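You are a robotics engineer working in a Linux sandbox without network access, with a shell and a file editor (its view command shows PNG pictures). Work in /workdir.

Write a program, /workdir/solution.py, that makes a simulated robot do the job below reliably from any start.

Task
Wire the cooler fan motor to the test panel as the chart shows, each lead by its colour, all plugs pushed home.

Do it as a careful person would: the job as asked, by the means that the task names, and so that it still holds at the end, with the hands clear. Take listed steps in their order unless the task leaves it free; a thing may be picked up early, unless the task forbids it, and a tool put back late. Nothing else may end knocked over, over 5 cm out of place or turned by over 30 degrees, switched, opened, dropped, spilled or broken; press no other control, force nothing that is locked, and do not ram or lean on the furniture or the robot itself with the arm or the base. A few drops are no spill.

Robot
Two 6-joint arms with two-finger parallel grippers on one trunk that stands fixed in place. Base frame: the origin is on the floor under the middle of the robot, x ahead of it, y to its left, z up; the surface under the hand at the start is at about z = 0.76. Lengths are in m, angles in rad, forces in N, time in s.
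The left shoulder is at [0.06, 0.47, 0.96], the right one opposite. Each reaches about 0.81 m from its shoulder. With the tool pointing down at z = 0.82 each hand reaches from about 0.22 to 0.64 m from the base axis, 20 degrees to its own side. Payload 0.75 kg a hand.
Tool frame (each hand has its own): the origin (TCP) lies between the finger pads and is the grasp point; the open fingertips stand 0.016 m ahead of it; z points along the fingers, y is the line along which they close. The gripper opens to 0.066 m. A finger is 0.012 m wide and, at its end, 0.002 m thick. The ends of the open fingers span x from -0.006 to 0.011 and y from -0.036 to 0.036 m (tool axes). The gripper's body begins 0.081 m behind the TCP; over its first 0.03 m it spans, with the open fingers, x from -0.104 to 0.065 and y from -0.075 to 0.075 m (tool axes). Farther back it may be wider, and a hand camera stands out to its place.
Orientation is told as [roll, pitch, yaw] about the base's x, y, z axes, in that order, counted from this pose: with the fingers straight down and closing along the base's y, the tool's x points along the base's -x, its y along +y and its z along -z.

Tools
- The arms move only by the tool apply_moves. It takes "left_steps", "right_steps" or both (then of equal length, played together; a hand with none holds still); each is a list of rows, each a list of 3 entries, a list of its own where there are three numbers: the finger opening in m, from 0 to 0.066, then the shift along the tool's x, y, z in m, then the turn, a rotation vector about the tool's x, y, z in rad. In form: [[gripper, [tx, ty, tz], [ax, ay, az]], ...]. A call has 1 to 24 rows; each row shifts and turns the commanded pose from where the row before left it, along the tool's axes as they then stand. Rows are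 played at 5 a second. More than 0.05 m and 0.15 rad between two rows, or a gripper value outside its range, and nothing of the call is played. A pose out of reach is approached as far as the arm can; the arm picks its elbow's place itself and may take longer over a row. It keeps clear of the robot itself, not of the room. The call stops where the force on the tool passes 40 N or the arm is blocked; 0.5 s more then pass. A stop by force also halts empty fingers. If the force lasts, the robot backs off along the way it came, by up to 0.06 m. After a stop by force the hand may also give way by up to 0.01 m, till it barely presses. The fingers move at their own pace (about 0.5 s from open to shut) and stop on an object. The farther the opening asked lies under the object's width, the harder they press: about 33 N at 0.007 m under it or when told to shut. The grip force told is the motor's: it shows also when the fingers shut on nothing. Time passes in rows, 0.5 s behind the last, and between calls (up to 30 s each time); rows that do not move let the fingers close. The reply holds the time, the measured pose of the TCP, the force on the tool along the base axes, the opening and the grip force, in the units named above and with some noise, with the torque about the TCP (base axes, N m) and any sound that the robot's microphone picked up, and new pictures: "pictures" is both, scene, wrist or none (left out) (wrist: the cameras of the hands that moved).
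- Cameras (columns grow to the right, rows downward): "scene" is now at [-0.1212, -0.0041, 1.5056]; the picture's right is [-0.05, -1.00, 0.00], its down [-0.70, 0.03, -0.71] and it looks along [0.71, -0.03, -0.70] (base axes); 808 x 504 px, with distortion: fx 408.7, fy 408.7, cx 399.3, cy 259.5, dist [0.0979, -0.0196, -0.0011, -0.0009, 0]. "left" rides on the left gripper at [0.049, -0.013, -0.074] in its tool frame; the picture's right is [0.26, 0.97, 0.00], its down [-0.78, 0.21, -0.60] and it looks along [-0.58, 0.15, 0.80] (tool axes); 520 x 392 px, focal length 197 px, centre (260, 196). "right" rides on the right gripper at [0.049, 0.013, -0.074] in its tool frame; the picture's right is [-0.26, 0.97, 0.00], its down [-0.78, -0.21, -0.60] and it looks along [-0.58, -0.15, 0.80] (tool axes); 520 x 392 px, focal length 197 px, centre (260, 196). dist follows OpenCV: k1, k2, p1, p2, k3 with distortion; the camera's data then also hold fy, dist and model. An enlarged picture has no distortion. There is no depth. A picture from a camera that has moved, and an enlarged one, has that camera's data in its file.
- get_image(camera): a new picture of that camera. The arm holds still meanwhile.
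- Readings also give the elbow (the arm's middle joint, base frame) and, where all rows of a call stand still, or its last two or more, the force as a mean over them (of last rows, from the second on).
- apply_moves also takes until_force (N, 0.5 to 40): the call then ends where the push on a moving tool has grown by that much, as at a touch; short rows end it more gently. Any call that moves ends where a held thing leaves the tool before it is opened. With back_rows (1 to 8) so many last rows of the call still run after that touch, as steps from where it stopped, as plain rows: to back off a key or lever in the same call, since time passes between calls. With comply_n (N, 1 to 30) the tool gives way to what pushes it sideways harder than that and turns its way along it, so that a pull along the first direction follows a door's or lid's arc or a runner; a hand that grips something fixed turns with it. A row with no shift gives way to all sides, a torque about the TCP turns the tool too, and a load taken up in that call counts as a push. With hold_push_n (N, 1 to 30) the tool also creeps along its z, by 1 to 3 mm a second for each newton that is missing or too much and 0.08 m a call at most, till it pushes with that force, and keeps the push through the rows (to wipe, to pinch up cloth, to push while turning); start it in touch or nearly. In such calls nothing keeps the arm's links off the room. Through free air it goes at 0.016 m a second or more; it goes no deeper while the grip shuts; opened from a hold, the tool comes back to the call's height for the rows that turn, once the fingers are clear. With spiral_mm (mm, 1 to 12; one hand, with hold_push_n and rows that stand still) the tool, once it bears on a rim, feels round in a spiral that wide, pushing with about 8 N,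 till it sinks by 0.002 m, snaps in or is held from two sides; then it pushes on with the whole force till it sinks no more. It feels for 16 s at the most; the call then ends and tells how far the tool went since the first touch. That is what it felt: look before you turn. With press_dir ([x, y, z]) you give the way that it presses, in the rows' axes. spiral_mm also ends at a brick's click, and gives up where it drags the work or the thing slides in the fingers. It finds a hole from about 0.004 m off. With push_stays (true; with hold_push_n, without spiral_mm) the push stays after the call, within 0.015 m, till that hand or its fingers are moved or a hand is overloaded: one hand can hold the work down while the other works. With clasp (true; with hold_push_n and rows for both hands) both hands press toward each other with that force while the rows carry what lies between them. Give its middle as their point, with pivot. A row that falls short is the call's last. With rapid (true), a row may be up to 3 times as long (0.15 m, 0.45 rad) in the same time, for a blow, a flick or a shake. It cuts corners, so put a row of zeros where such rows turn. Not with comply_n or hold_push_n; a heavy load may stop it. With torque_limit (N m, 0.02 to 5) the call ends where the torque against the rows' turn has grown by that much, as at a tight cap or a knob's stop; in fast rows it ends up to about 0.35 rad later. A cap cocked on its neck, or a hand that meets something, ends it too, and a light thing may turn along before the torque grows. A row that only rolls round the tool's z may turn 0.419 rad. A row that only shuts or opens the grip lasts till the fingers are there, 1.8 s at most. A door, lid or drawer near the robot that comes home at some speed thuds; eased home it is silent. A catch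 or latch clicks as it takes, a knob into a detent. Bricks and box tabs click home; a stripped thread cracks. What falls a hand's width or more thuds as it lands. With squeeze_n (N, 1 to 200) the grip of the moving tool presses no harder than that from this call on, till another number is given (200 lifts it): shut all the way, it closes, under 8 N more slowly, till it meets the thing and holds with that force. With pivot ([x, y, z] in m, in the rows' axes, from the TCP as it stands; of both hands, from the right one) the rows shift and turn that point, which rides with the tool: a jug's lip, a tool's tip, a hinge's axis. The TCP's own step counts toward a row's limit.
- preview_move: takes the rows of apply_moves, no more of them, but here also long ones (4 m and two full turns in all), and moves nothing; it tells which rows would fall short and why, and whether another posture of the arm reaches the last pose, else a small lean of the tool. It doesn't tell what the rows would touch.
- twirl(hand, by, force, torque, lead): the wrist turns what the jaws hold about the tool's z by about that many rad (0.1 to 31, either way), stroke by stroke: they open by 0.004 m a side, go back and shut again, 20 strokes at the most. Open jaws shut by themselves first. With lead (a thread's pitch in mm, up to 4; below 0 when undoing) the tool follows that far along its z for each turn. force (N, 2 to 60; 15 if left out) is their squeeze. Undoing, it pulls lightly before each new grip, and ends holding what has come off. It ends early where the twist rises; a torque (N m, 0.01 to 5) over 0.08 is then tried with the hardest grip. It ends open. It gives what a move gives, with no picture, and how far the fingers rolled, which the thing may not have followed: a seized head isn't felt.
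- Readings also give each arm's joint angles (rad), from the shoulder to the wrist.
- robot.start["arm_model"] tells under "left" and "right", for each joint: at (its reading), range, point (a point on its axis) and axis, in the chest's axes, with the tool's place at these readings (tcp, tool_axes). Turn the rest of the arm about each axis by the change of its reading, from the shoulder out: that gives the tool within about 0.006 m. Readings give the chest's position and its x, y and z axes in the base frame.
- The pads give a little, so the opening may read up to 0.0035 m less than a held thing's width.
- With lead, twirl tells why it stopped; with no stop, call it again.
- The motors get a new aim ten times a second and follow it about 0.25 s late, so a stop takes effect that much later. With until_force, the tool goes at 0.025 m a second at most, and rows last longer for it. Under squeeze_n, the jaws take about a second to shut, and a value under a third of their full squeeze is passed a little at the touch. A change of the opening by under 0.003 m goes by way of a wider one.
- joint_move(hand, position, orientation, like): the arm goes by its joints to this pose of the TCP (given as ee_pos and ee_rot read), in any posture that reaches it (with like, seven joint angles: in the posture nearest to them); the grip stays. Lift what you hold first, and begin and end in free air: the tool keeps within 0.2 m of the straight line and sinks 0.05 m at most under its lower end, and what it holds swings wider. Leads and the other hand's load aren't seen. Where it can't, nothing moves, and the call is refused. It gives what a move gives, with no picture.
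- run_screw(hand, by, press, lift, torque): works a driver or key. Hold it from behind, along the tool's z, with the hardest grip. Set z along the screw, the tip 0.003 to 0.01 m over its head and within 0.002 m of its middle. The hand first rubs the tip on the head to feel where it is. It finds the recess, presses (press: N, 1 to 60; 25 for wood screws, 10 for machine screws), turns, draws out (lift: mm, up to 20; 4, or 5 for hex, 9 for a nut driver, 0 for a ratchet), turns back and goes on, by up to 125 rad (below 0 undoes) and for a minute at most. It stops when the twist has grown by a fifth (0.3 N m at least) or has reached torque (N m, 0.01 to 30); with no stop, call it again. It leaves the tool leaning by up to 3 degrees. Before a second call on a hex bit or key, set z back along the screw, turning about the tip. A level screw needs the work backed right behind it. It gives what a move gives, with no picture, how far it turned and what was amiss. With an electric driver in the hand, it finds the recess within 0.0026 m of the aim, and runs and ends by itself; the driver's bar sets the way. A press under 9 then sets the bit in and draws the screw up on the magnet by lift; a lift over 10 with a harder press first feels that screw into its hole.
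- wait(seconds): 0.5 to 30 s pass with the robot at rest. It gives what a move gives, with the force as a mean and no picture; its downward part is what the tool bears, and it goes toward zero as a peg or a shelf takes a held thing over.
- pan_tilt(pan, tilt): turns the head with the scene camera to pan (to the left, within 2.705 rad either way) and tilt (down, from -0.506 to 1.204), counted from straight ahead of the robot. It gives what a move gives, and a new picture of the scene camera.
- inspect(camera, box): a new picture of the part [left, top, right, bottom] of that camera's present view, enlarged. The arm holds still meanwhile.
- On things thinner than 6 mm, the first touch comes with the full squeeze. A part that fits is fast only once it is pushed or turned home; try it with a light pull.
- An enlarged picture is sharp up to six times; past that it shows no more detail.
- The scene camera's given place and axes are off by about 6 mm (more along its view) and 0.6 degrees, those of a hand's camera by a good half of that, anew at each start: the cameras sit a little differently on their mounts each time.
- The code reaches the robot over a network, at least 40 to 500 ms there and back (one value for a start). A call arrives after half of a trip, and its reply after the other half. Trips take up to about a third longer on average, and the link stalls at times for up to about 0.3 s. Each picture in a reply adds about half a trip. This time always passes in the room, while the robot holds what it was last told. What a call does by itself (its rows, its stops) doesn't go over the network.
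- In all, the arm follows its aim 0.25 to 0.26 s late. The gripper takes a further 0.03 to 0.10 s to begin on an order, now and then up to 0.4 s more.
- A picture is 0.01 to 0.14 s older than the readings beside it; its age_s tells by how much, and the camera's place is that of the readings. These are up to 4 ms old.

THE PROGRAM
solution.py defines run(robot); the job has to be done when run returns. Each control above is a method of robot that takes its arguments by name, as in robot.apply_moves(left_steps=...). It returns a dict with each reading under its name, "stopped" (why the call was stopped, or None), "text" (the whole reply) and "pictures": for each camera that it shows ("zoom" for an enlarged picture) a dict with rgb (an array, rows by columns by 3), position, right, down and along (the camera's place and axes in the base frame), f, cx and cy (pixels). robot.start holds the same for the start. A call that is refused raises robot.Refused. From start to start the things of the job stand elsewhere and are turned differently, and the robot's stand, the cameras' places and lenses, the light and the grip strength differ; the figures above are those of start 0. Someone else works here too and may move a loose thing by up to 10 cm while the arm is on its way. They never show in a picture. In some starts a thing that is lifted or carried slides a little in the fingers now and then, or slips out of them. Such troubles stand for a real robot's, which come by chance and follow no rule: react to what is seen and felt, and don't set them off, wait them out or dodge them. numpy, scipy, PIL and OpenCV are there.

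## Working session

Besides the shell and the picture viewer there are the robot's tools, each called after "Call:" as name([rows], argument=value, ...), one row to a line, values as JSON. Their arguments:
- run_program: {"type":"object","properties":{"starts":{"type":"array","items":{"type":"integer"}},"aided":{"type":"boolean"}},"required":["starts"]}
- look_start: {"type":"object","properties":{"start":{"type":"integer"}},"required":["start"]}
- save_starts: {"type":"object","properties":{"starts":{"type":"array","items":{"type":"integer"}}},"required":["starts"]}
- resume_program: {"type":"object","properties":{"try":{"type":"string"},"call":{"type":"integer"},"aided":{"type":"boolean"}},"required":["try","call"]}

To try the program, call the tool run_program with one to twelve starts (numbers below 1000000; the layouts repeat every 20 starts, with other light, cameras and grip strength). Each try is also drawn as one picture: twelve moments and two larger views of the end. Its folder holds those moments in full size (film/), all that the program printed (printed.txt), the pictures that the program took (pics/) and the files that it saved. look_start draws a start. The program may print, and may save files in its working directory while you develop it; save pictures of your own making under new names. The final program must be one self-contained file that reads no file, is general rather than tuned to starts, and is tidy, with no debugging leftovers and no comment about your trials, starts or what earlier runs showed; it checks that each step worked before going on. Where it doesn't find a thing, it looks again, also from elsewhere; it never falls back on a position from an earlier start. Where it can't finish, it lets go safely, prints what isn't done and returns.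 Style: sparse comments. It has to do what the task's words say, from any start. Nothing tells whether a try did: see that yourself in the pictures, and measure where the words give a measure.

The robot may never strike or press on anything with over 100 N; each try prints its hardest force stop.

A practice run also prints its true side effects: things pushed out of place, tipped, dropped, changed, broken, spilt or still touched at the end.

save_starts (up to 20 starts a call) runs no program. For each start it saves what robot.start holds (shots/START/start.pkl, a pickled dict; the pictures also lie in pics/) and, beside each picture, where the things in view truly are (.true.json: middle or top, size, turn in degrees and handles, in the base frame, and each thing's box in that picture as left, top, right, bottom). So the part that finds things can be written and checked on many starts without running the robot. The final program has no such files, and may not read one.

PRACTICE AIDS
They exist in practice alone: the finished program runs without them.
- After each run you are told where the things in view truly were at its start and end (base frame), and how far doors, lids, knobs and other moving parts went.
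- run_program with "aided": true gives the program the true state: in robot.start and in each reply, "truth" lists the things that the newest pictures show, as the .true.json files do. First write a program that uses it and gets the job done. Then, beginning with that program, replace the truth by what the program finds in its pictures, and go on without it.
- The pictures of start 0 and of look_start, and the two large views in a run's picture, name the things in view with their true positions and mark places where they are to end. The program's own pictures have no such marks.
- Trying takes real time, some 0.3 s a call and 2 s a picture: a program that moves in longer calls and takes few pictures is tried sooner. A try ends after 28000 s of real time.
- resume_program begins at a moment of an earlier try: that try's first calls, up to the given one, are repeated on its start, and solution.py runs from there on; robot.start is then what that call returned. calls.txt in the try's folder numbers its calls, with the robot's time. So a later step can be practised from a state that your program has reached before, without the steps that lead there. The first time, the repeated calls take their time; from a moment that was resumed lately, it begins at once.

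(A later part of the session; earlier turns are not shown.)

```bash
cd /workdir && ls && wc -l src/* && cat dev/build.sh && cat src/a_base.py
```

```text
__pycache__
dev
pics
runs
shots
solution.py
src
src_014
src_015
src_016
src_018
src_019
start0
tools_view.py
tools_view2.py
  360 src/a_base.py
  317 src/b_vision.py
  286 src/c_motion.py
  335 src/d_plan.py
  409 src/e_job.py
 1707 total
#!/bin/sh
cd /workdir
if [ "$1" = final ]; then cat src/[a-e]_*.py > solution.py; else cat src/[a-e]_*.py dev/tail.py > solution.py; fi
python3 -m py_compile solution.py && wc -l solution.py
"""Wires the cooler fan motor to the test panel with four banana leads."""
from collections import namedtuple
from itertools import combinations, product

import cv2
import numpy as np
from scipy.spatial.transform import Rotation

# Leads in working order: the two sockets of each, and its length between the plugs.
CHART = {'yellow': ('RUN', 'OUT'), 'blue': ('START', '2.5 uF'), 'black': ('N', 'COM'), 'red': ('IN', 'L')}
LENGTH = {'yellow': 0.47, 'blue': 0.39, 'red': 0.29, 'black': 0.32}
ROWS = {'panel': (('N', '4 uF', '2.5 uF', 'OUT', 'IN', 'L'), 0.042), 'motor': (('RUN', 'START', 'COM'), 0.040)}
OWNER = {name: unit for unit, (names, _) in ROWS.items() for name in names}
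COLOUR = {name: colour for colour, names in CHART.items() for name in names}
PARTNER = {name: other for names in CHART.values() for name, other in (names, names[::-1])}

TABLE, SOCKET_Z, DISC = 0.76, 0.802, 0.0075
FLANK = 0.585  # the arms keep within the robot's own half width, clear of walls
# A plug, measured from the middle of its body.
RADIUS, HALF, TIP, BOOT = 0.00585, 0.0148, 0.0293, 0.024
HANDS = ('left', 'right')
SIDE = {'left': 1, 'right': -1}
EYE = {hand: np.array([0.049, -0.013 * SIDE[hand], -0.074]) for hand in HANDS}
UP = np.array([0.0, 0.0, 1.0])
DOWNWARD = np.diag([-1.0, 1.0, -1.0])

Plug = namedtuple('Plug', 'centre axis score')


class Setback(Exception):
    """A step did not work; the job goes on from a new look."""


def norm(v):
    return np.linalg.norm(v, axis=-1)


def unit(v):
    return v / np.maximum(norm(v), 1e-12)[..., None]


def ramp(v, low, high):
    return np.clip((v - low) / (high - low), 0, 1)


def spin(vector):
    vector = np.asarray(vector, float)
    return Rotation.from_rotvec(vector.reshape(-1, 3)).as_matrix().reshape(vector.shape + (3,))


def unspin(matrix):
    return Rotation.from_matrix(matrix.reshape(-1, 3, 3)).as_rotvec().reshape(matrix.shape[:-1])


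def flip(matrix):
    return np.swapaxes(matrix, -1, -2)


def apply(matrix, v):
    return (matrix @ np.asarray(v)[..., None])[..., 0]


def heading(yaw):
    return np.stack([np.cos(yaw), np.sin(yaw), np.zeros_like(yaw)], -1)


def bearing(v):
    return np.arctan2(v[..., 1], v[..., 0])


def stance(yaw, tilt, roll=0.0):
    """Tool axes with the fingers leaning by tilt toward yaw, then rolled about that heading."""
    return (spin(np.multiply.outer(yaw, UP)) @ spin(np.multiply.outer(roll, [1.0, 0, 0]))
            @ spin(np.multiply.outer(tilt, [0, -1.0, 0])) @ DOWNWARD)


def between(a, b):
    """The least rotation that takes direction a to direction b."""
    across = np.cross(a, b)
    return spin(unit(across) * np.arctan2(norm(across), np.sum(a * b, -1))[..., None])


class Arm:
    """Kinematics of one arm; every method takes batches."""
    JOINTS = [0, 1, 3, 4, 5, 6]

    def __init__(self, start, hand):
        model = start['arm_model'][hand]
        chest = np.array(start['chest position'])
        self.at, self.range, self.point, self.axis = (
            np.array(model[key], float)[self.JOINTS] for key in ('at', 'range', 'point', 'axis'))
        self.point += chest
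        self.axis = unit(self.axis)
        self.tcp = np.array(model['tcp']) + chest
        self.axes = Rotation.from_matrix(np.array(model['tool_axes']).T).as_matrix()
        self.shoulder, elbow, wrist = self.point[[1, 2, 4]]
        upper, fore = elbow - self.shoulder, wrist - elbow
        self.upper, self.fore, self.hand = norm(upper), norm(fore), norm(self.tcp - wrist)
        self.azimuth = bearing(wrist - self.shoulder)
        self.slopes = [np.arctan2(v[2], v @ heading(self.azimuth)) for v in (upper, fore)]

    def forward(self, q):
        """TCP, tool axes, and each joint's point and axis."""
        turns = spin(self.axis * (q - self.at)[..., None])
        rot, shift = np.broadcast_to(np.eye(3), q.shape[:-1] + (3, 3)), 0.0
        points, axes = [], []
        for j in range(6):
            points.append(rot @ self.point[j] + shift)
            axes.append(rot @ self.axis[j])
            rot = rot @ turns[..., j, :, :]
            shift = points[-1] - rot @ self.point[j]
        return rot @ self.tcp + shift, rot @ self.axes, np.stack(points, -2), np.stack(axes, -2)

    def pose(self, q):
        return self.forward(q)[:2]

    def jacobian(self, q):
        p, _, points, axes = self.forward(q)
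        return flip(np.concatenate([np.cross(axes, p[..., None, :] - points), axes], -1))

    def inverse(self, p, rot, branch=1):
        """Joint angles with the wrist bent to the side given by branch (1 or -1)."""
        v = p - self.hand * rot[..., 2] - self.shoulder
        far, rise = norm(v), np.arctan2(v[..., 2], norm(v[..., :2]))
        a, b = self.upper, self.fore
        upper = rise + np.arccos(np.clip((a * a + far ** 2 - b * b) / (2 * a * far), -1, 1)) - self.slopes[0]
        fore = rise - np.arccos(np.clip((b * b + far ** 2 - a * a) / (2 * b * far), -1, 1)) - self.slopes[1]
        q = np.zeros(v.shape[:-1] + (6,))
        q[..., :3] = self.at[:3] + np.stack([self.axis[0, 2] * (bearing(v) - self.azimuth), -upper, upper - fore], -1)
        _, straight, _, axes = self.forward(q)
        basis = np.stack([axes[..., 3, :], axes[..., 4, :], np.cross(axes[..., 3, :], axes[..., 4, :])], -1)
        m = flip(basis) @ rot @ flip(straight) @ basis
        q[..., 3] = np.arctan2(branch * m[..., 1, 0], -branch * m[..., 2, 0])
        q[..., 4] = branch * np.arctan2(np.hypot(m[..., 1, 0], m[..., 2, 0]), m[..., 0, 0])
        q[..., 5] = np.arctan2(branch * m[..., 0, 1], branch * m[..., 0, 2])
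        return q

    def nearest(self, p, rot, like):
        options = np.array([self.inverse(p, rot, branch) for branch in (1, -1)])
        options[..., [3, 5]] += 2 * np.pi * np.round((like - options)[..., [3, 5]] / (2 * np.pi))
        return np.where((norm(options[0] - like) <= norm(options[1] - like))[..., None], options[0], options[1])

    def through(self, points, q):
        """Keeps the wrist angles of q and solves the first three joints for these TCP points."""
        q = q.copy()
        for _ in range(7):
            jac = self.jacobian(q)[..., :3, :3]
            step = apply(flip(jac) @ np.linalg.inv(jac @ flip(jac) + 1e-4 * np.eye(3)), points - self.pose(q)[0])
            q[..., :3] += np.clip(step, -0.4, 0.4)
        return q

    def bend(self, q):
        return q[..., 2] - self.at[2] + self.slopes[0] - self.slopes[1]

    def slack(self, q):
        """How far, in rad, the joints are from their stops and the elbow from straight."""
        stops = np.minimum(q - self.range[:, 0], self.range[:, 1] - q).min(-1)
        return np.minimum(stops, self.bend(q) - 0.3)

    def loads(self, q):
        """Relative gravity torques at the joints."""
        p, _, points, axes = self.forward(q)
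        masses = np.stack([points[..., 2, :], points[..., 4, :], (p + points[..., 4, :]) / 2], -2)
        weights = np.array([[0, 0, 0], [0.8, 0.6, 0.9], [0, 1.2, 1.8], [0, 0, 8], [0, 0, 8], [0, 0, 0]])
        levers = weights @ masses - weights.sum(1)[:, None] * points
        return np.sum(axes * np.cross(levers, -UP), -1)


class View:
    """A picture with its camera; hand and q tell the arm that it rides on."""

    def __init__(self, picture, hand=None, q=None, opening=0.0):
        self.hand, self.q, self.opening, self.tool = hand, q, opening, None
        self.image = picture['rgb'].astype(np.float32)
        self.f, self.middle = picture['f'], np.array([picture['cx'], picture['cy']])
        axes = Rotation.from_matrix(np.array([picture[key] for key in ('right', 'down', 'along')])).as_matrix()
        self.told = self.place, self.axes = np.array(picture['position'], float), axes
        self.masks = {}

    def project(self, points, pose=None):
        place, axes = pose or (self.place, self.axes)
        v = (points - place[..., None, :] if pose else points - place) @ flip(axes)
        return self.middle + self.f * v[..., :2] / np.maximum(v[..., 2:], 1e-3)

    def at_height(self, pixels, z):
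        rays = np.concatenate([(pixels - self.middle) / self.f, np.ones(pixels.shape[:-1] + (1,))], -1) @ self.axes
        return self.place + rays * (z - self.place[2]) / np.minimum(rays[..., 2:], -1e-3)

    def shows(self, pixels, border=0):
        return np.all((pixels >= border) & (pixels <= np.array(self.image.shape[1::-1]) - 1 - border), -1)

    def scale(self, point):
        """Pixels per metre at a point."""
        return self.f / max((point - self.place) @ self.axes[2], 0.01)

    def behind_fingers(self, points, margin=0.0, flare=0.2):
        if self.hand is None:
            return np.zeros(points.shape[:-1], bool)
        p, rot = self.tool
        eye, local = (self.place - p) @ rot, (points - p) @ rot
        share = np.linspace(0.04, 0.105, 27) / norm(local - eye)[..., None]
        x, y, z = np.moveaxis(eye + np.minimum(share, 1)[..., None] * (local - eye)[..., None, :], -1, 0)
        return np.any((np.abs(y) > max(self.opening / 2, RADIUS + 0.0001) - margin) & (z < 0.017 + margin)
                      & (np.abs(x - 0.002) < 0.007 + margin + flare * (0.016 - z)), -1)

    def mask(self, colour):
        if colour not in self.masks:
            self.masks[colour] = likeness(cv2.GaussianBlur(self.image, (0, 0), 0.7), colour)
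        return self.masks[colour]


class World:
    """Kalman filter over the errors of the cameras and arms and the poses of motor and panel."""
    WANDER = np.array([0.002, 0.002, 0.002, 0.004, 0.004, 0.004])

    def __init__(self, arms):
        self.arms = arms
        spreads = {'scene': [0.006] * 3 + [0.011] * 3, 'panel': [0.1, 0.1, 0.3], 'motor': [0.1, 0.1, 0.3]}
        for hand in HANDS:
            spreads[hand, 'offset'] = [0.015] * 3 + [0.035] * 3
            spreads[hand, 'flex'] = [1e-6] + [0.008] * 4 + [1e-6]
            spreads[hand, 'wander'] = self.WANDER
            spreads[hand, 'mount'] = [0.0035] * 3 + [0.005] * 3
        ends = np.cumsum([len(s) for s in spreads.values()])
        self.part = {key: slice(end - len(s), end) for (key, s), end in zip(spreads.items(), ends)}
        self.cov = np.diag(np.concatenate(list(spreads.values())) ** 2)
        self.x = np.zeros(len(self.cov))
        self.last = {hand: arm.at for hand, arm in arms.items()}

    def memory(self, hand, q):
        return np.exp(-norm(q - self.last[hand]) / 0.4)

    def error(self, hand, q, x=None):
        """True joint angles less the readings q."""
        x = self.x if x is None else x
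        offset, flex, wander = (x[..., self.part[hand, key]] for key in ('offset', 'flex', 'wander'))
        return offset + flex * self.arms[hand].loads(q) + wander * self.memory(hand, q)[..., None]

    def tool(self, hand, q, x=None):
        return self.arms[hand].pose(q + self.error(hand, q, x))

    def camera(self, view, x):
        place, axes = view.told
        if view.hand is None:
            shift = x[..., self.part['scene']]
            return place + shift[..., :3], axes @ flip(spin(shift[..., 3:]))
        mount = x[..., self.part[view.hand, 'mount']]
        p0, rot0 = self.arms[view.hand].pose(view.q)
        p, rot = self.tool(view.hand, view.q, x)
        return p + apply(rot, (place - p0) @ rot0 + mount[..., :3]), axes @ rot0 @ flip(rot @ spin(mount[..., 3:]))

    def settle(self, view):
        view.place, view.axes = self.camera(view, self.x)
        if view.hand:
            view.tool = self.tool(view.hand, view.q)
        return view

    def frame(self, name):
        """Middle of the socket row, the direction into its face, and the direction to the left."""
        x, y, yaw = self.x[self.part[OWNER.get(name, name)]]
        return np.array([x, y, SOCKET_Z]), heading(yaw), heading(yaw + np.pi / 2)

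    def socket(self, name, x=None):
        pose = (self.x if x is None else x)[..., self.part[OWNER[name]]]
        names, pitch = ROWS[OWNER[name]]
        along = pitch * ((len(names) - 1) / 2 - names.index(name))
        return pose * [1, 1, 0] + SOCKET_Z * UP + along * heading(pose[..., 2] + np.pi / 2)

    def loosen(self, name, spread):
        part = self.part[name]
        self.cov[part, part] += np.diag(np.square(spread))

    def reset(self, name, pose):
        part = self.part[name]
        self.x[part] = pose
        self.cov[part], self.cov[:, part] = 0, 0
        self.loosen(name, [0.012, 0.012, 0.05])

    def arrive(self, hand, q):
        """What the arm's model misses at one posture fades as the arm moves on."""
        keep, part = self.memory(hand, q), self.part[hand, 'wander']
        self.x[part] *= keep
        self.cov[part] *= keep
        self.cov[:, part] *= keep
        self.loosen((hand, 'wander'), self.WANDER * np.sqrt(1 - keep ** 2))
        self.last[hand] = q

    def pixels(self, view, names):
        def predict(x):
            points = np.stack([self.socket(name, x) for name in names], -2)
            return view.project(points, self.camera(view, x)).reshape(len(x), -1)
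        return predict

    @staticmethod
    def linearise(predict, x):
        values = predict(np.vstack([x, x + 1e-6 * np.eye(len(x))]))
        return values[0], (values[1:] - values[0]).T / 1e-6

    def update(self, predict, seen, noise):
        x = self.x
        for _ in range(4):
            value, jac = self.linearise(predict, x)
            gain = self.cov @ jac.T @ np.linalg.inv(jac @ self.cov @ jac.T + noise ** 2 * np.eye(len(value)))
            x = self.x + gain @ (seen - value + jac @ (x - self.x))
        self.x, self.cov = x, self.cov - gain @ jac @ self.cov
        self.cov = (self.cov + self.cov.T) / 2

    def learn(self, view, found, noise=0.0002):
        """Takes in sockets seen at these pixels, less those that do not fit with the rest."""
        names, before = list(found), (self.x, self.cov)
        while names:
            spread = max(0.3, noise * view.scale(self.socket(names[0])))
            predict, seen = self.pixels(view, names), np.ravel([found[name] for name in names])
            self.update(predict, seen, spread)
            value, jac = self.linearise(predict, self.x)
            misfit = (seen - value) ** 2 / (spread ** 2 - np.sum(jac @ self.cov * jac, 1))
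            if len(names) < 4 or misfit.max() < 20:
                break
            names.pop(misfit.argmax() // 2)
            self.x, self.cov = before
        self.settle(view)

    def learn_mount(self, view, point, pixel):
        """Takes in a point of the hand, given in tool axes, seen at this pixel."""
        def predict(x):
            p, rot = self.tool(view.hand, view.q, x)
            return view.project((p + rot @ point)[:, None], self.camera(view, x))[:, 0]
        self.update(predict, pixel, 0.8)

    def match(self, view, blobs, names):
        """The largest consistent pairing of dark discs with these sockets."""
        if not len(blobs) or not names:
            return {}
        mean, jac = self.linearise(self.pixels(view, names), self.x)
        scales = np.array([view.scale(self.socket(name)) for name in names])
        cov = jac @ self.cov @ jac.T + np.diag(np.repeat(np.maximum(0.6, 0.0005 * scales), 2) ** 2)
        sized = np.abs(np.log(blobs[:, 2] / (2 * DISC * scales[:, None]))) < 0.33
        rows = np.arange(2 * len(names)).reshape(-1, 2)

        def distances(mean, cov):
            gaps = blobs[:, :2] - mean.reshape(-1, 1, 2)
            inverse = np.linalg.inv(cov[rows[:, :, None], rows[:, None, :]])
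            return np.where(sized, np.sum(gaps @ inverse * gaps, -1), np.inf)

        best, best_score = {}, 0
        for i, j in np.argwhere(distances(mean, cov) < 16):
            m, c, pairs, score = mean, cov, {}, 0
            while True:
                score += 1 - distances(m, c)[i, j] / 40
                pairs[i] = j
                gain = c[:, rows[i]] @ np.linalg.inv(c[np.ix_(rows[i], rows[i])])
                m, c = m + gain @ (blobs[j, :2] - m[rows[i]]), c - gain @ c[rows[i]] + 1e-6 * np.eye(len(c))
                rest = distances(m, c)
                rest[list(pairs)] = rest[:, list(pairs.values())] = np.inf
                i, j = np.unravel_index(rest.argmin(), rest.shape)
                if rest[i, j] > 16:
                    break
            if score > best_score:
                best, best_score = pairs, score
        return {names[i]: blobs[j, :2] for i, j in best.items()}
```

```bash
cd /workdir && cat src/c_motion.py
```

```text
def hand_spheres(opening):
    """The hand as rows of x, y, z, radius in tool axes; the first two are the fingertips."""
    half = opening / 2
    rows = [(0.002, s * (half + y), z, r) for y, z, r in
            ((0.001, 0.009, 0.007), (0.005, -0.014, 0.011), (0.018, -0.05, 0.021)) for s in (1, -1)]
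    rows += [(x, y, -0.097, 0.017) for x in (-0.02, 0.012) for y in (-0.06, -0.02, 0.02, 0.06)]
    rows += [(-0.093, y, z, 0.013) for y in (-0.011, 0.011) for z in (-0.092, -0.114)]
    rows += [(-0.06, 0, -0.108, 0.025), (0.054, 0, -0.082, 0.012), (0, 0, -0.125, 0.036), (0, 0, -0.165, 0.033),
             (0, 0, -0.2, 0.038)]
    return np.array(rows)


def box_distance(points, low, high):
    gaps = np.maximum(np.subtract(low, points), np.subtract(points, high))
    return norm(np.maximum(gaps, 0)) + np.minimum(gaps.max(-1), 0)


def post_distance(points, centre, radius, top):
    gaps = np.stack([norm(points[..., :2] - centre) - radius, points[..., 2] - top], -1)
    return norm(np.maximum(gaps, 0)) + np.minimum(gaps.max(-1), 0)


def penalty(value, enough, weight=1.0):
    return weight * (np.maximum(enough - value, 0) / enough) ** 2


class Rig:
    """Moves the arms clear of the things on the table, and takes pictures."""
    FRICTION = np.array([0.003, 0.010, 0.007, 0.003, 0.005, 0.004])
    STIFFNESS = np.array([65.0, 280, 280, 80, 150, 10])

    def __init__(self, robot):
        self.robot, self.state = robot, robot.start
        self.arms = {hand: Arm(robot.start, hand) for hand in HANDS}
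        self.world = World(self.arms)
        self.lag = {hand: np.zeros(6) for hand in HANDS}
        self.opening = {hand: 0.066 for hand in HANDS}
        self.held = {hand: None for hand in HANDS}
        self.seated, self.heard = set(), []
        self.located, self.scene, self.views, self.table = False, None, [], None

    def joints(self, hand):
        arm, q = self.arms[hand], np.array(self.state[hand + '_joint angles'])[Arm.JOINTS]
        p, rot = arm.pose(q)
        read = Rotation.from_euler('xyz', self.state[hand + '_ee_rot']).as_matrix() @ DOWNWARD
        miss = np.r_[self.state[hand + '_ee_pos'] - p, unspin(read @ rot.T)]
        jac, weights = arm.jacobian(q), np.array([25.0] * 3 + [1.0] * 3)
        return q + np.linalg.solve(jac.T * weights @ jac + 0.1 * np.eye(6), jac.T * weights @ miss)

    def tool(self, hand):
        return self.world.tool(hand, self.joints(hand))

    def width(self, hand):
        return self.state[hand + '_gripper_width']

    def solve(self, hand, p, rot):
        """The readings at which the tool truly stands at this pose."""
        q = self.arms[hand].inverse(p, rot)
        return q - self.world.error(hand, q)

    def body(self, hand, q, opening, held=None):
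        p, rot, points, _ = self.arms[hand].forward(q)
        spheres = hand_spheres(opening)
        spheres[19, 1] = EYE[hand][1]
        if held:
            spheres = np.vstack([[[*(held.centre + s * held.axis), RADIUS] for s in (TIP - RADIUS, -HALF)], spheres])
        forearm = points[..., 4:5, :] + np.array([[0.2], [0.4], [0.6]]) * (points[..., 2:3, :] - points[..., 4:5, :])
        centres = np.concatenate([p[..., None, :] + spheres[:, :3] @ flip(rot), forearm], -2)
        return centres, np.r_[spheres[:, 3], [0.038] * 3]

    def distance(self, points, plugs=()):
        """From these points to the panel with its chart, the motor, and the plugs in the named sockets."""
        if not self.located:
            return points[..., 2] - 1.0
        found = []
        for name in ROWS:
            origin, inward, left = self.world.frame(name)
            local = (points - origin * [1, 1, 0]) @ np.array([inward, left, UP]).T
            if name == 'panel':
                found.append(box_distance(local, [0, -0.135, 0], [0.125, 0.135, 0.834]))
                local[..., 0] -= 0.17 * (local[..., 2] - 0.834)
                found.append(box_distance(local, [0.04, -0.135, 0], [0.06, 0.135, 1.02]))
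                found.append(box_distance(local, [0.04, -0.135, 0], [0.125, 0.135, 0.845]))
                found.append(box_distance(local, [0.04, -0.09, 0], [0.11, 0.09, 0.96]))
            else:
                found.append(box_distance(local, [0, -0.064, 0], [0.027, 0.064, 0.83]))
                found.append(box_distance(local, [0, -0.056, 0], [0.13, 0.056, 0.772]))
                found += [post_distance(local, [0.075, 0], r, top) for r, top in ((0.048, 0.888), (0.016, 0.9), (0.005, 0.926))]
        for name in plugs:
            inward, v = self.world.frame(name)[1], points - self.world.socket(name)
            found.append(norm(v - np.clip(v @ inward, -0.08, 0)[..., None] * inward) - RADIUS)
        return np.min(found, 0)

    def clearance(self, hand, q, opening, held=None, close=False, skip=None):
        """Least distance of the arm from everything, for the readings q; close is for work with the fingertips."""
        centres, radii = self.body(hand, q + self.world.error(hand, q), opening, held)
        fingers = 6 if held else 4
        gaps = self.distance(centres, self.seated - {skip}) - radii
        gaps[..., :fingers] += 0.014 * close
        return np.minimum(gaps.min(-1), (centres[..., 2] - radii - TABLE)[..., fingers:].min(-1))

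    def leeway(self, hand, q, opening):
        """How much nearer the arm may come to the robot's own platform, or go out past the robot's side."""
        centres, radii = self.body(hand, q, opening)
        platform = box_distance(centres, [-1, -1, 0], [0.153, 1, 0.815]) - radii - 0.032
        elbow = self.arms[hand].forward(q)[2][..., 2, 1]
        return np.minimum(np.minimum(platform, FLANK - np.abs(centres[..., 1]) - radii).min(-1), FLANK - np.abs(elbow) - 0.06)

    def strain(self, hand, q, opening, **options):
        """The cost of working in a posture; infinite where it cannot be taken."""
        slack, leeway = self.arms[hand].slack(q), self.leeway(hand, q, opening)
        clear = self.clearance(hand, q, opening, **options)
        cost = (penalty(clear, 0.022, 5) + penalty(leeway, 0.02, 3) + penalty(slack, 0.3, 1.5)
                + penalty(np.abs(q[..., 4]), 0.4, 3))
        return np.where((slack > 0.05) & (leeway > 0.001) & (clear > 0.006), cost, np.inf)

    def softness(self, hand, q, direction):
        """How far the tool trails its command for each newton that it pushes in this direction."""
        return np.sum((direction @ self.arms[hand].jacobian(q)[..., :3, :]) ** 2 / self.STIFFNESS, -1)

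    def rows(self, hand, path, pace):
        """Eased rows along a joint path, each leading by what the joints' friction holds back.
        At pace 0 they fill one call."""
        arm, start = self.arms[hand], self.joints(hand)
        p, rot = arm.pose(path)
        efforts = np.max([norm(np.diff(p, axis=0)) / 0.046, norm(unspin(flip(rot[:-1]) @ rot[1:])) / 0.14,
                          np.abs(np.diff(path, axis=0)).max(1) / 0.17], 0)
        marks = np.r_[0, np.cumsum(efforts + 1e-9)]
        count = int(1.5 * marks[-1] / pace) + 2 if pace else 24
        while True:
            t = np.arange(1, count + 1) / count
            aims = np.array([np.interp(marks[-1] * t * t * (3 - 2 * t), marks, column) for column in path.T]).T
            commands, lag = [start + self.lag[hand]], self.lag[hand]
            for aim, step in zip(aims, np.diff(np.vstack([start, aims]), axis=0)):
                lag = lag + (self.FRICTION * np.sign(step) - lag) * np.minimum(1, np.abs(step) / 0.001)
                commands.append(aim + lag)
            p, rot = arm.pose(np.array(commands))
            shifts, turns = apply(flip(rot[:-1]), np.diff(p, axis=0)), unspin(flip(rot[:-1]) @ rot[1:])
            if norm(shifts).max() < 0.0495 and norm(turns).max() < 0.148:
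                return [[self.opening[hand], s.tolist(), a.tolist()] for s, a in zip(shifts, turns)], commands[-1], lag
            count += 1

    def send(self, hand, rows, **options):
        try:
            self.state = self.robot.apply_moves(**{hand + '_steps': rows}, **options)
        except self.robot.Refused as refusal:
            raise Setback(f'a move was refused: {refusal}')
        self.heard += [sound for sound in ('snap', 'pop') if sound in str(self.state.get('heard'))]
        if self.held[hand] and self.width(hand) < 0.005:
            self.held[hand] = None
            raise Setback('the plug slipped out of the fingers')
        return self.state

    def follow(self, hand, path, pace=1.0, **options):
        """Plays a joint path; tells whether a touch that was asked for ended it."""
        start = self.joints(hand)
        path = np.vstack([start, path])
        rows, command, lag = self.rows(hand, path, pace)
        if len(rows) > 24:
            fine = np.linspace(0, len(path) - 1, 2 * len(path) - 1)
            path = np.array([np.interp(fine, np.arange(len(path)), column) for column in path.T]).T
            half = len(path) // 2
            return self.follow(hand, path[1:half + 1], pace, **options) or self.follow(hand, path[half + 1:], pace, **options)
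        reply = self.send(hand, rows, **options)
        end = self.joints(hand)
        if reply['stopped'] and 'until_force' in options:
            self.lag[hand] = lag
            return True
        astray = norm(self.arms[hand].pose(end)[0] - self.arms[hand].pose(path[-1])[0]) > 0.03
        if reply['stopped'] or astray:
            self.lag[hand] = np.zeros(6)
            raise Setback(f'the {hand} arm did not get through')
        tracked = np.clip(command - end, -1.6 * self.FRICTION, 1.6 * self.FRICTION)
        self.lag[hand] = np.where(np.abs(end - start) > 2.5 * self.FRICTION, lag, tracked)
        return False

    def line(self, hand, p, rot=None, pace=0.6, **options):
        """Takes the tool straight to a true pose."""
        q = self.joints(hand)
        p0, rot0 = self.world.tool(hand, q)
        turn = np.zeros(3) if rot is None else unspin(rot @ rot0.T)
        path, true = [], q + self.world.error(hand, q)
        for t in np.linspace(0.125, 1, 8):
            true = self.arms[hand].nearest(p0 + t * (p - p0), spin(t * turn) @ rot0, true)
            q = true - self.world.error(hand, q)
            q = true - self.world.error(hand, q)
            path.append(q)
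        if self.arms[hand].slack(np.array(path)).min() < min(0, self.arms[hand].slack(self.joints(hand)) - 0.02):
            raise Setback(f'the {hand} arm cannot reach there')
        return self.follow(hand, path, pace, **options)

    def glide(self, hand, goal, pace):
        """Takes the TCP straight to where it stands at the readings goal, while the wrist turns evenly."""
        arm, start, t = self.arms[hand], self.joints(hand), np.linspace(0, 1, 13)[1:, None]
        p0, p1 = arm.pose(np.array([start, goal]))[0]
        self.follow(hand, arm.through(p0 + t * (p1 - p0), start + t * (goal - start)), pace)

    def shift_aim(self, hand, change):
        """Moves the joints' aim by a small step, whether or not the joints can follow."""
        aim = self.joints(hand) + self.lag[hand]
        (p0, p1), (rot0, rot1) = self.arms[hand].pose(np.array([aim, aim + change]))
        row = [self.opening[hand], (rot0.T @ (p1 - p0) / 2).tolist(), (unspin(rot0.T @ rot1) / 2).tolist()]
        reply = self.send(hand, [row, row])
        self.lag[hand] = (aim + change - self.joints(hand)) * (not reply['stopped'])
        return reply

    def travel(self, hand, goal, pace=1.0, opening=None, anchor=None, berth=0.04):
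        """Takes the arm to the readings goal along the best of many arcs; anchor is where a held lead ends."""
        arm, start, held = self.arms[hand], self.joints(hand), self.held[hand]
        if opening is not None:
            self.opening[hand] = opening
        width = max(self.opening[hand], self.width(hand))
        p0, p1 = arm.pose(np.array([start, goal]))[0]
        t = np.linspace(0, 1, 25)[:, None]
        blend = np.hstack([(1 - t) ** 3, 3 * t * (1 - t) ** 2, 3 * t * t * (1 - t), t ** 3])

        def shortfall(gaps):
            ends = np.minimum(gaps[:, :1] + 0.3 * t.T, gaps[:, -1:] + 0.3 * (1 - t.T))
            return np.maximum(np.minimum(berth, ends) - gaps, 0).max(1)

        def best(lifts, backs, outs, timings):
            points, shares = [], []
            for lift, back, out, timing in product(lifts, backs, outs, timings):
                offset = np.array([-back, SIDE[hand] * out, lift])
                controls = np.array([p0, p0 + 0.15 * (p1 - p0) + offset, p1 - 0.15 * (p1 - p0) + offset, p1])
                if lift:
                    controls[1:3, 2] = np.maximum(controls[1:3, 2], max(p0[2], p1[2]))
                points.append(blend @ controls)
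                shares.append(t ** timing if timing >= 1 else 1 - (1 - t) ** (1 / timing))
            points, guess = np.array(points), start + t * (goal - start) + 0 * np.array(shares)
            guess[..., 3:] = (start + np.array(shares) * (goal - start))[..., 3:]
            paths = arm.through(points, guess)
            clear, leeway = self.clearance(hand, paths, width, held), self.leeway(hand, paths, width)
            short = shortfall(clear)
            if held:
                short += 0.5 * shortfall(self.distance(points * [1, 1, 0] + (TABLE + 0.02) * UP))
            if anchor is not None:
                far = norm(points - anchor)
                short += 0.3 * (far.max(1) - far[:, [0, -1]].max(1))
            faults = (np.maximum(np.minimum(0.01, leeway[:, [0, -1]].min(1) - 0.001) - leeway.min(1), 0)
                      + norm(arm.pose(paths)[0] - points).max(1) + 0.1 * np.maximum(-arm.slack(paths).min(1), 0))
            cost = (norm(np.diff(points, axis=1)).sum(1) + 0.1 * norm(np.diff(paths, axis=1)).sum(1) + 20 * short
                    + 600 * short ** 2 + 100 * faults)
            return paths[cost.argmin()], (short + faults)[cost.argmin()]

        path, fault = best((0, 0.04), (0, 0.05), (0,), (1,))
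        if fault > 0.004:
            path, fault = best((0, 0.05, 0.12, 0.22), (0, 0.07, 0.16), (0, 0.1, 0.22), (0.4, 1, 2.5))
        self.follow(hand, path[1:], pace)

    def grip(self, hand, opening):
        self.opening[hand] = opening
        if opening > 0:
            self.held[hand] = None
        self.send(hand, [[opening, [0, 0, 0], [0, 0, 0]]])

    def rest(self, hand):
        return self.solve(hand, np.array([0.29, 0.44 * SIDE[hand], 1.1]), DOWNWARD)

    def park(self, hand):
        if norm(self.joints(hand) - self.rest(hand)) > 0.15:
            self.travel(hand, self.rest(hand))

    def glance(self, hand):
        q = self.joints(hand)
        self.world.arrive(hand, q)
        return self.world.settle(View(self.robot.get_image(camera=hand)['pictures'][hand], hand, q, self.width(hand)))

    def zoom(self, hand, point, power):
        """An enlarged picture from a hand's camera, centred near a point."""
        q, first = self.joints(hand), self.robot.start['pictures'][hand]
        self.world.arrive(hand, q)
        p, rot = self.world.tool(hand, q)
        p0, rot0 = self.arms[hand].pose(self.arms[hand].at)
        place = p0 + rot0 @ ((point - p) @ rot - self.world.x[self.world.part[hand, 'mount']][:3])
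        box = zoom_box(View(first).project(place), first, power)
        return self.world.settle(View(self.robot.inspect(camera=hand, box=box)['pictures']['zoom'], hand, q, self.width(hand)))


def zoom_box(pixel, picture, power):
    size = np.array(picture['rgb'].shape[1::-1])
    half = size / (2 * power)
    middle = np.clip(pixel, half, size - half)
    return [int(round(v)) for v in (*(middle - half), *(middle + half))]
```

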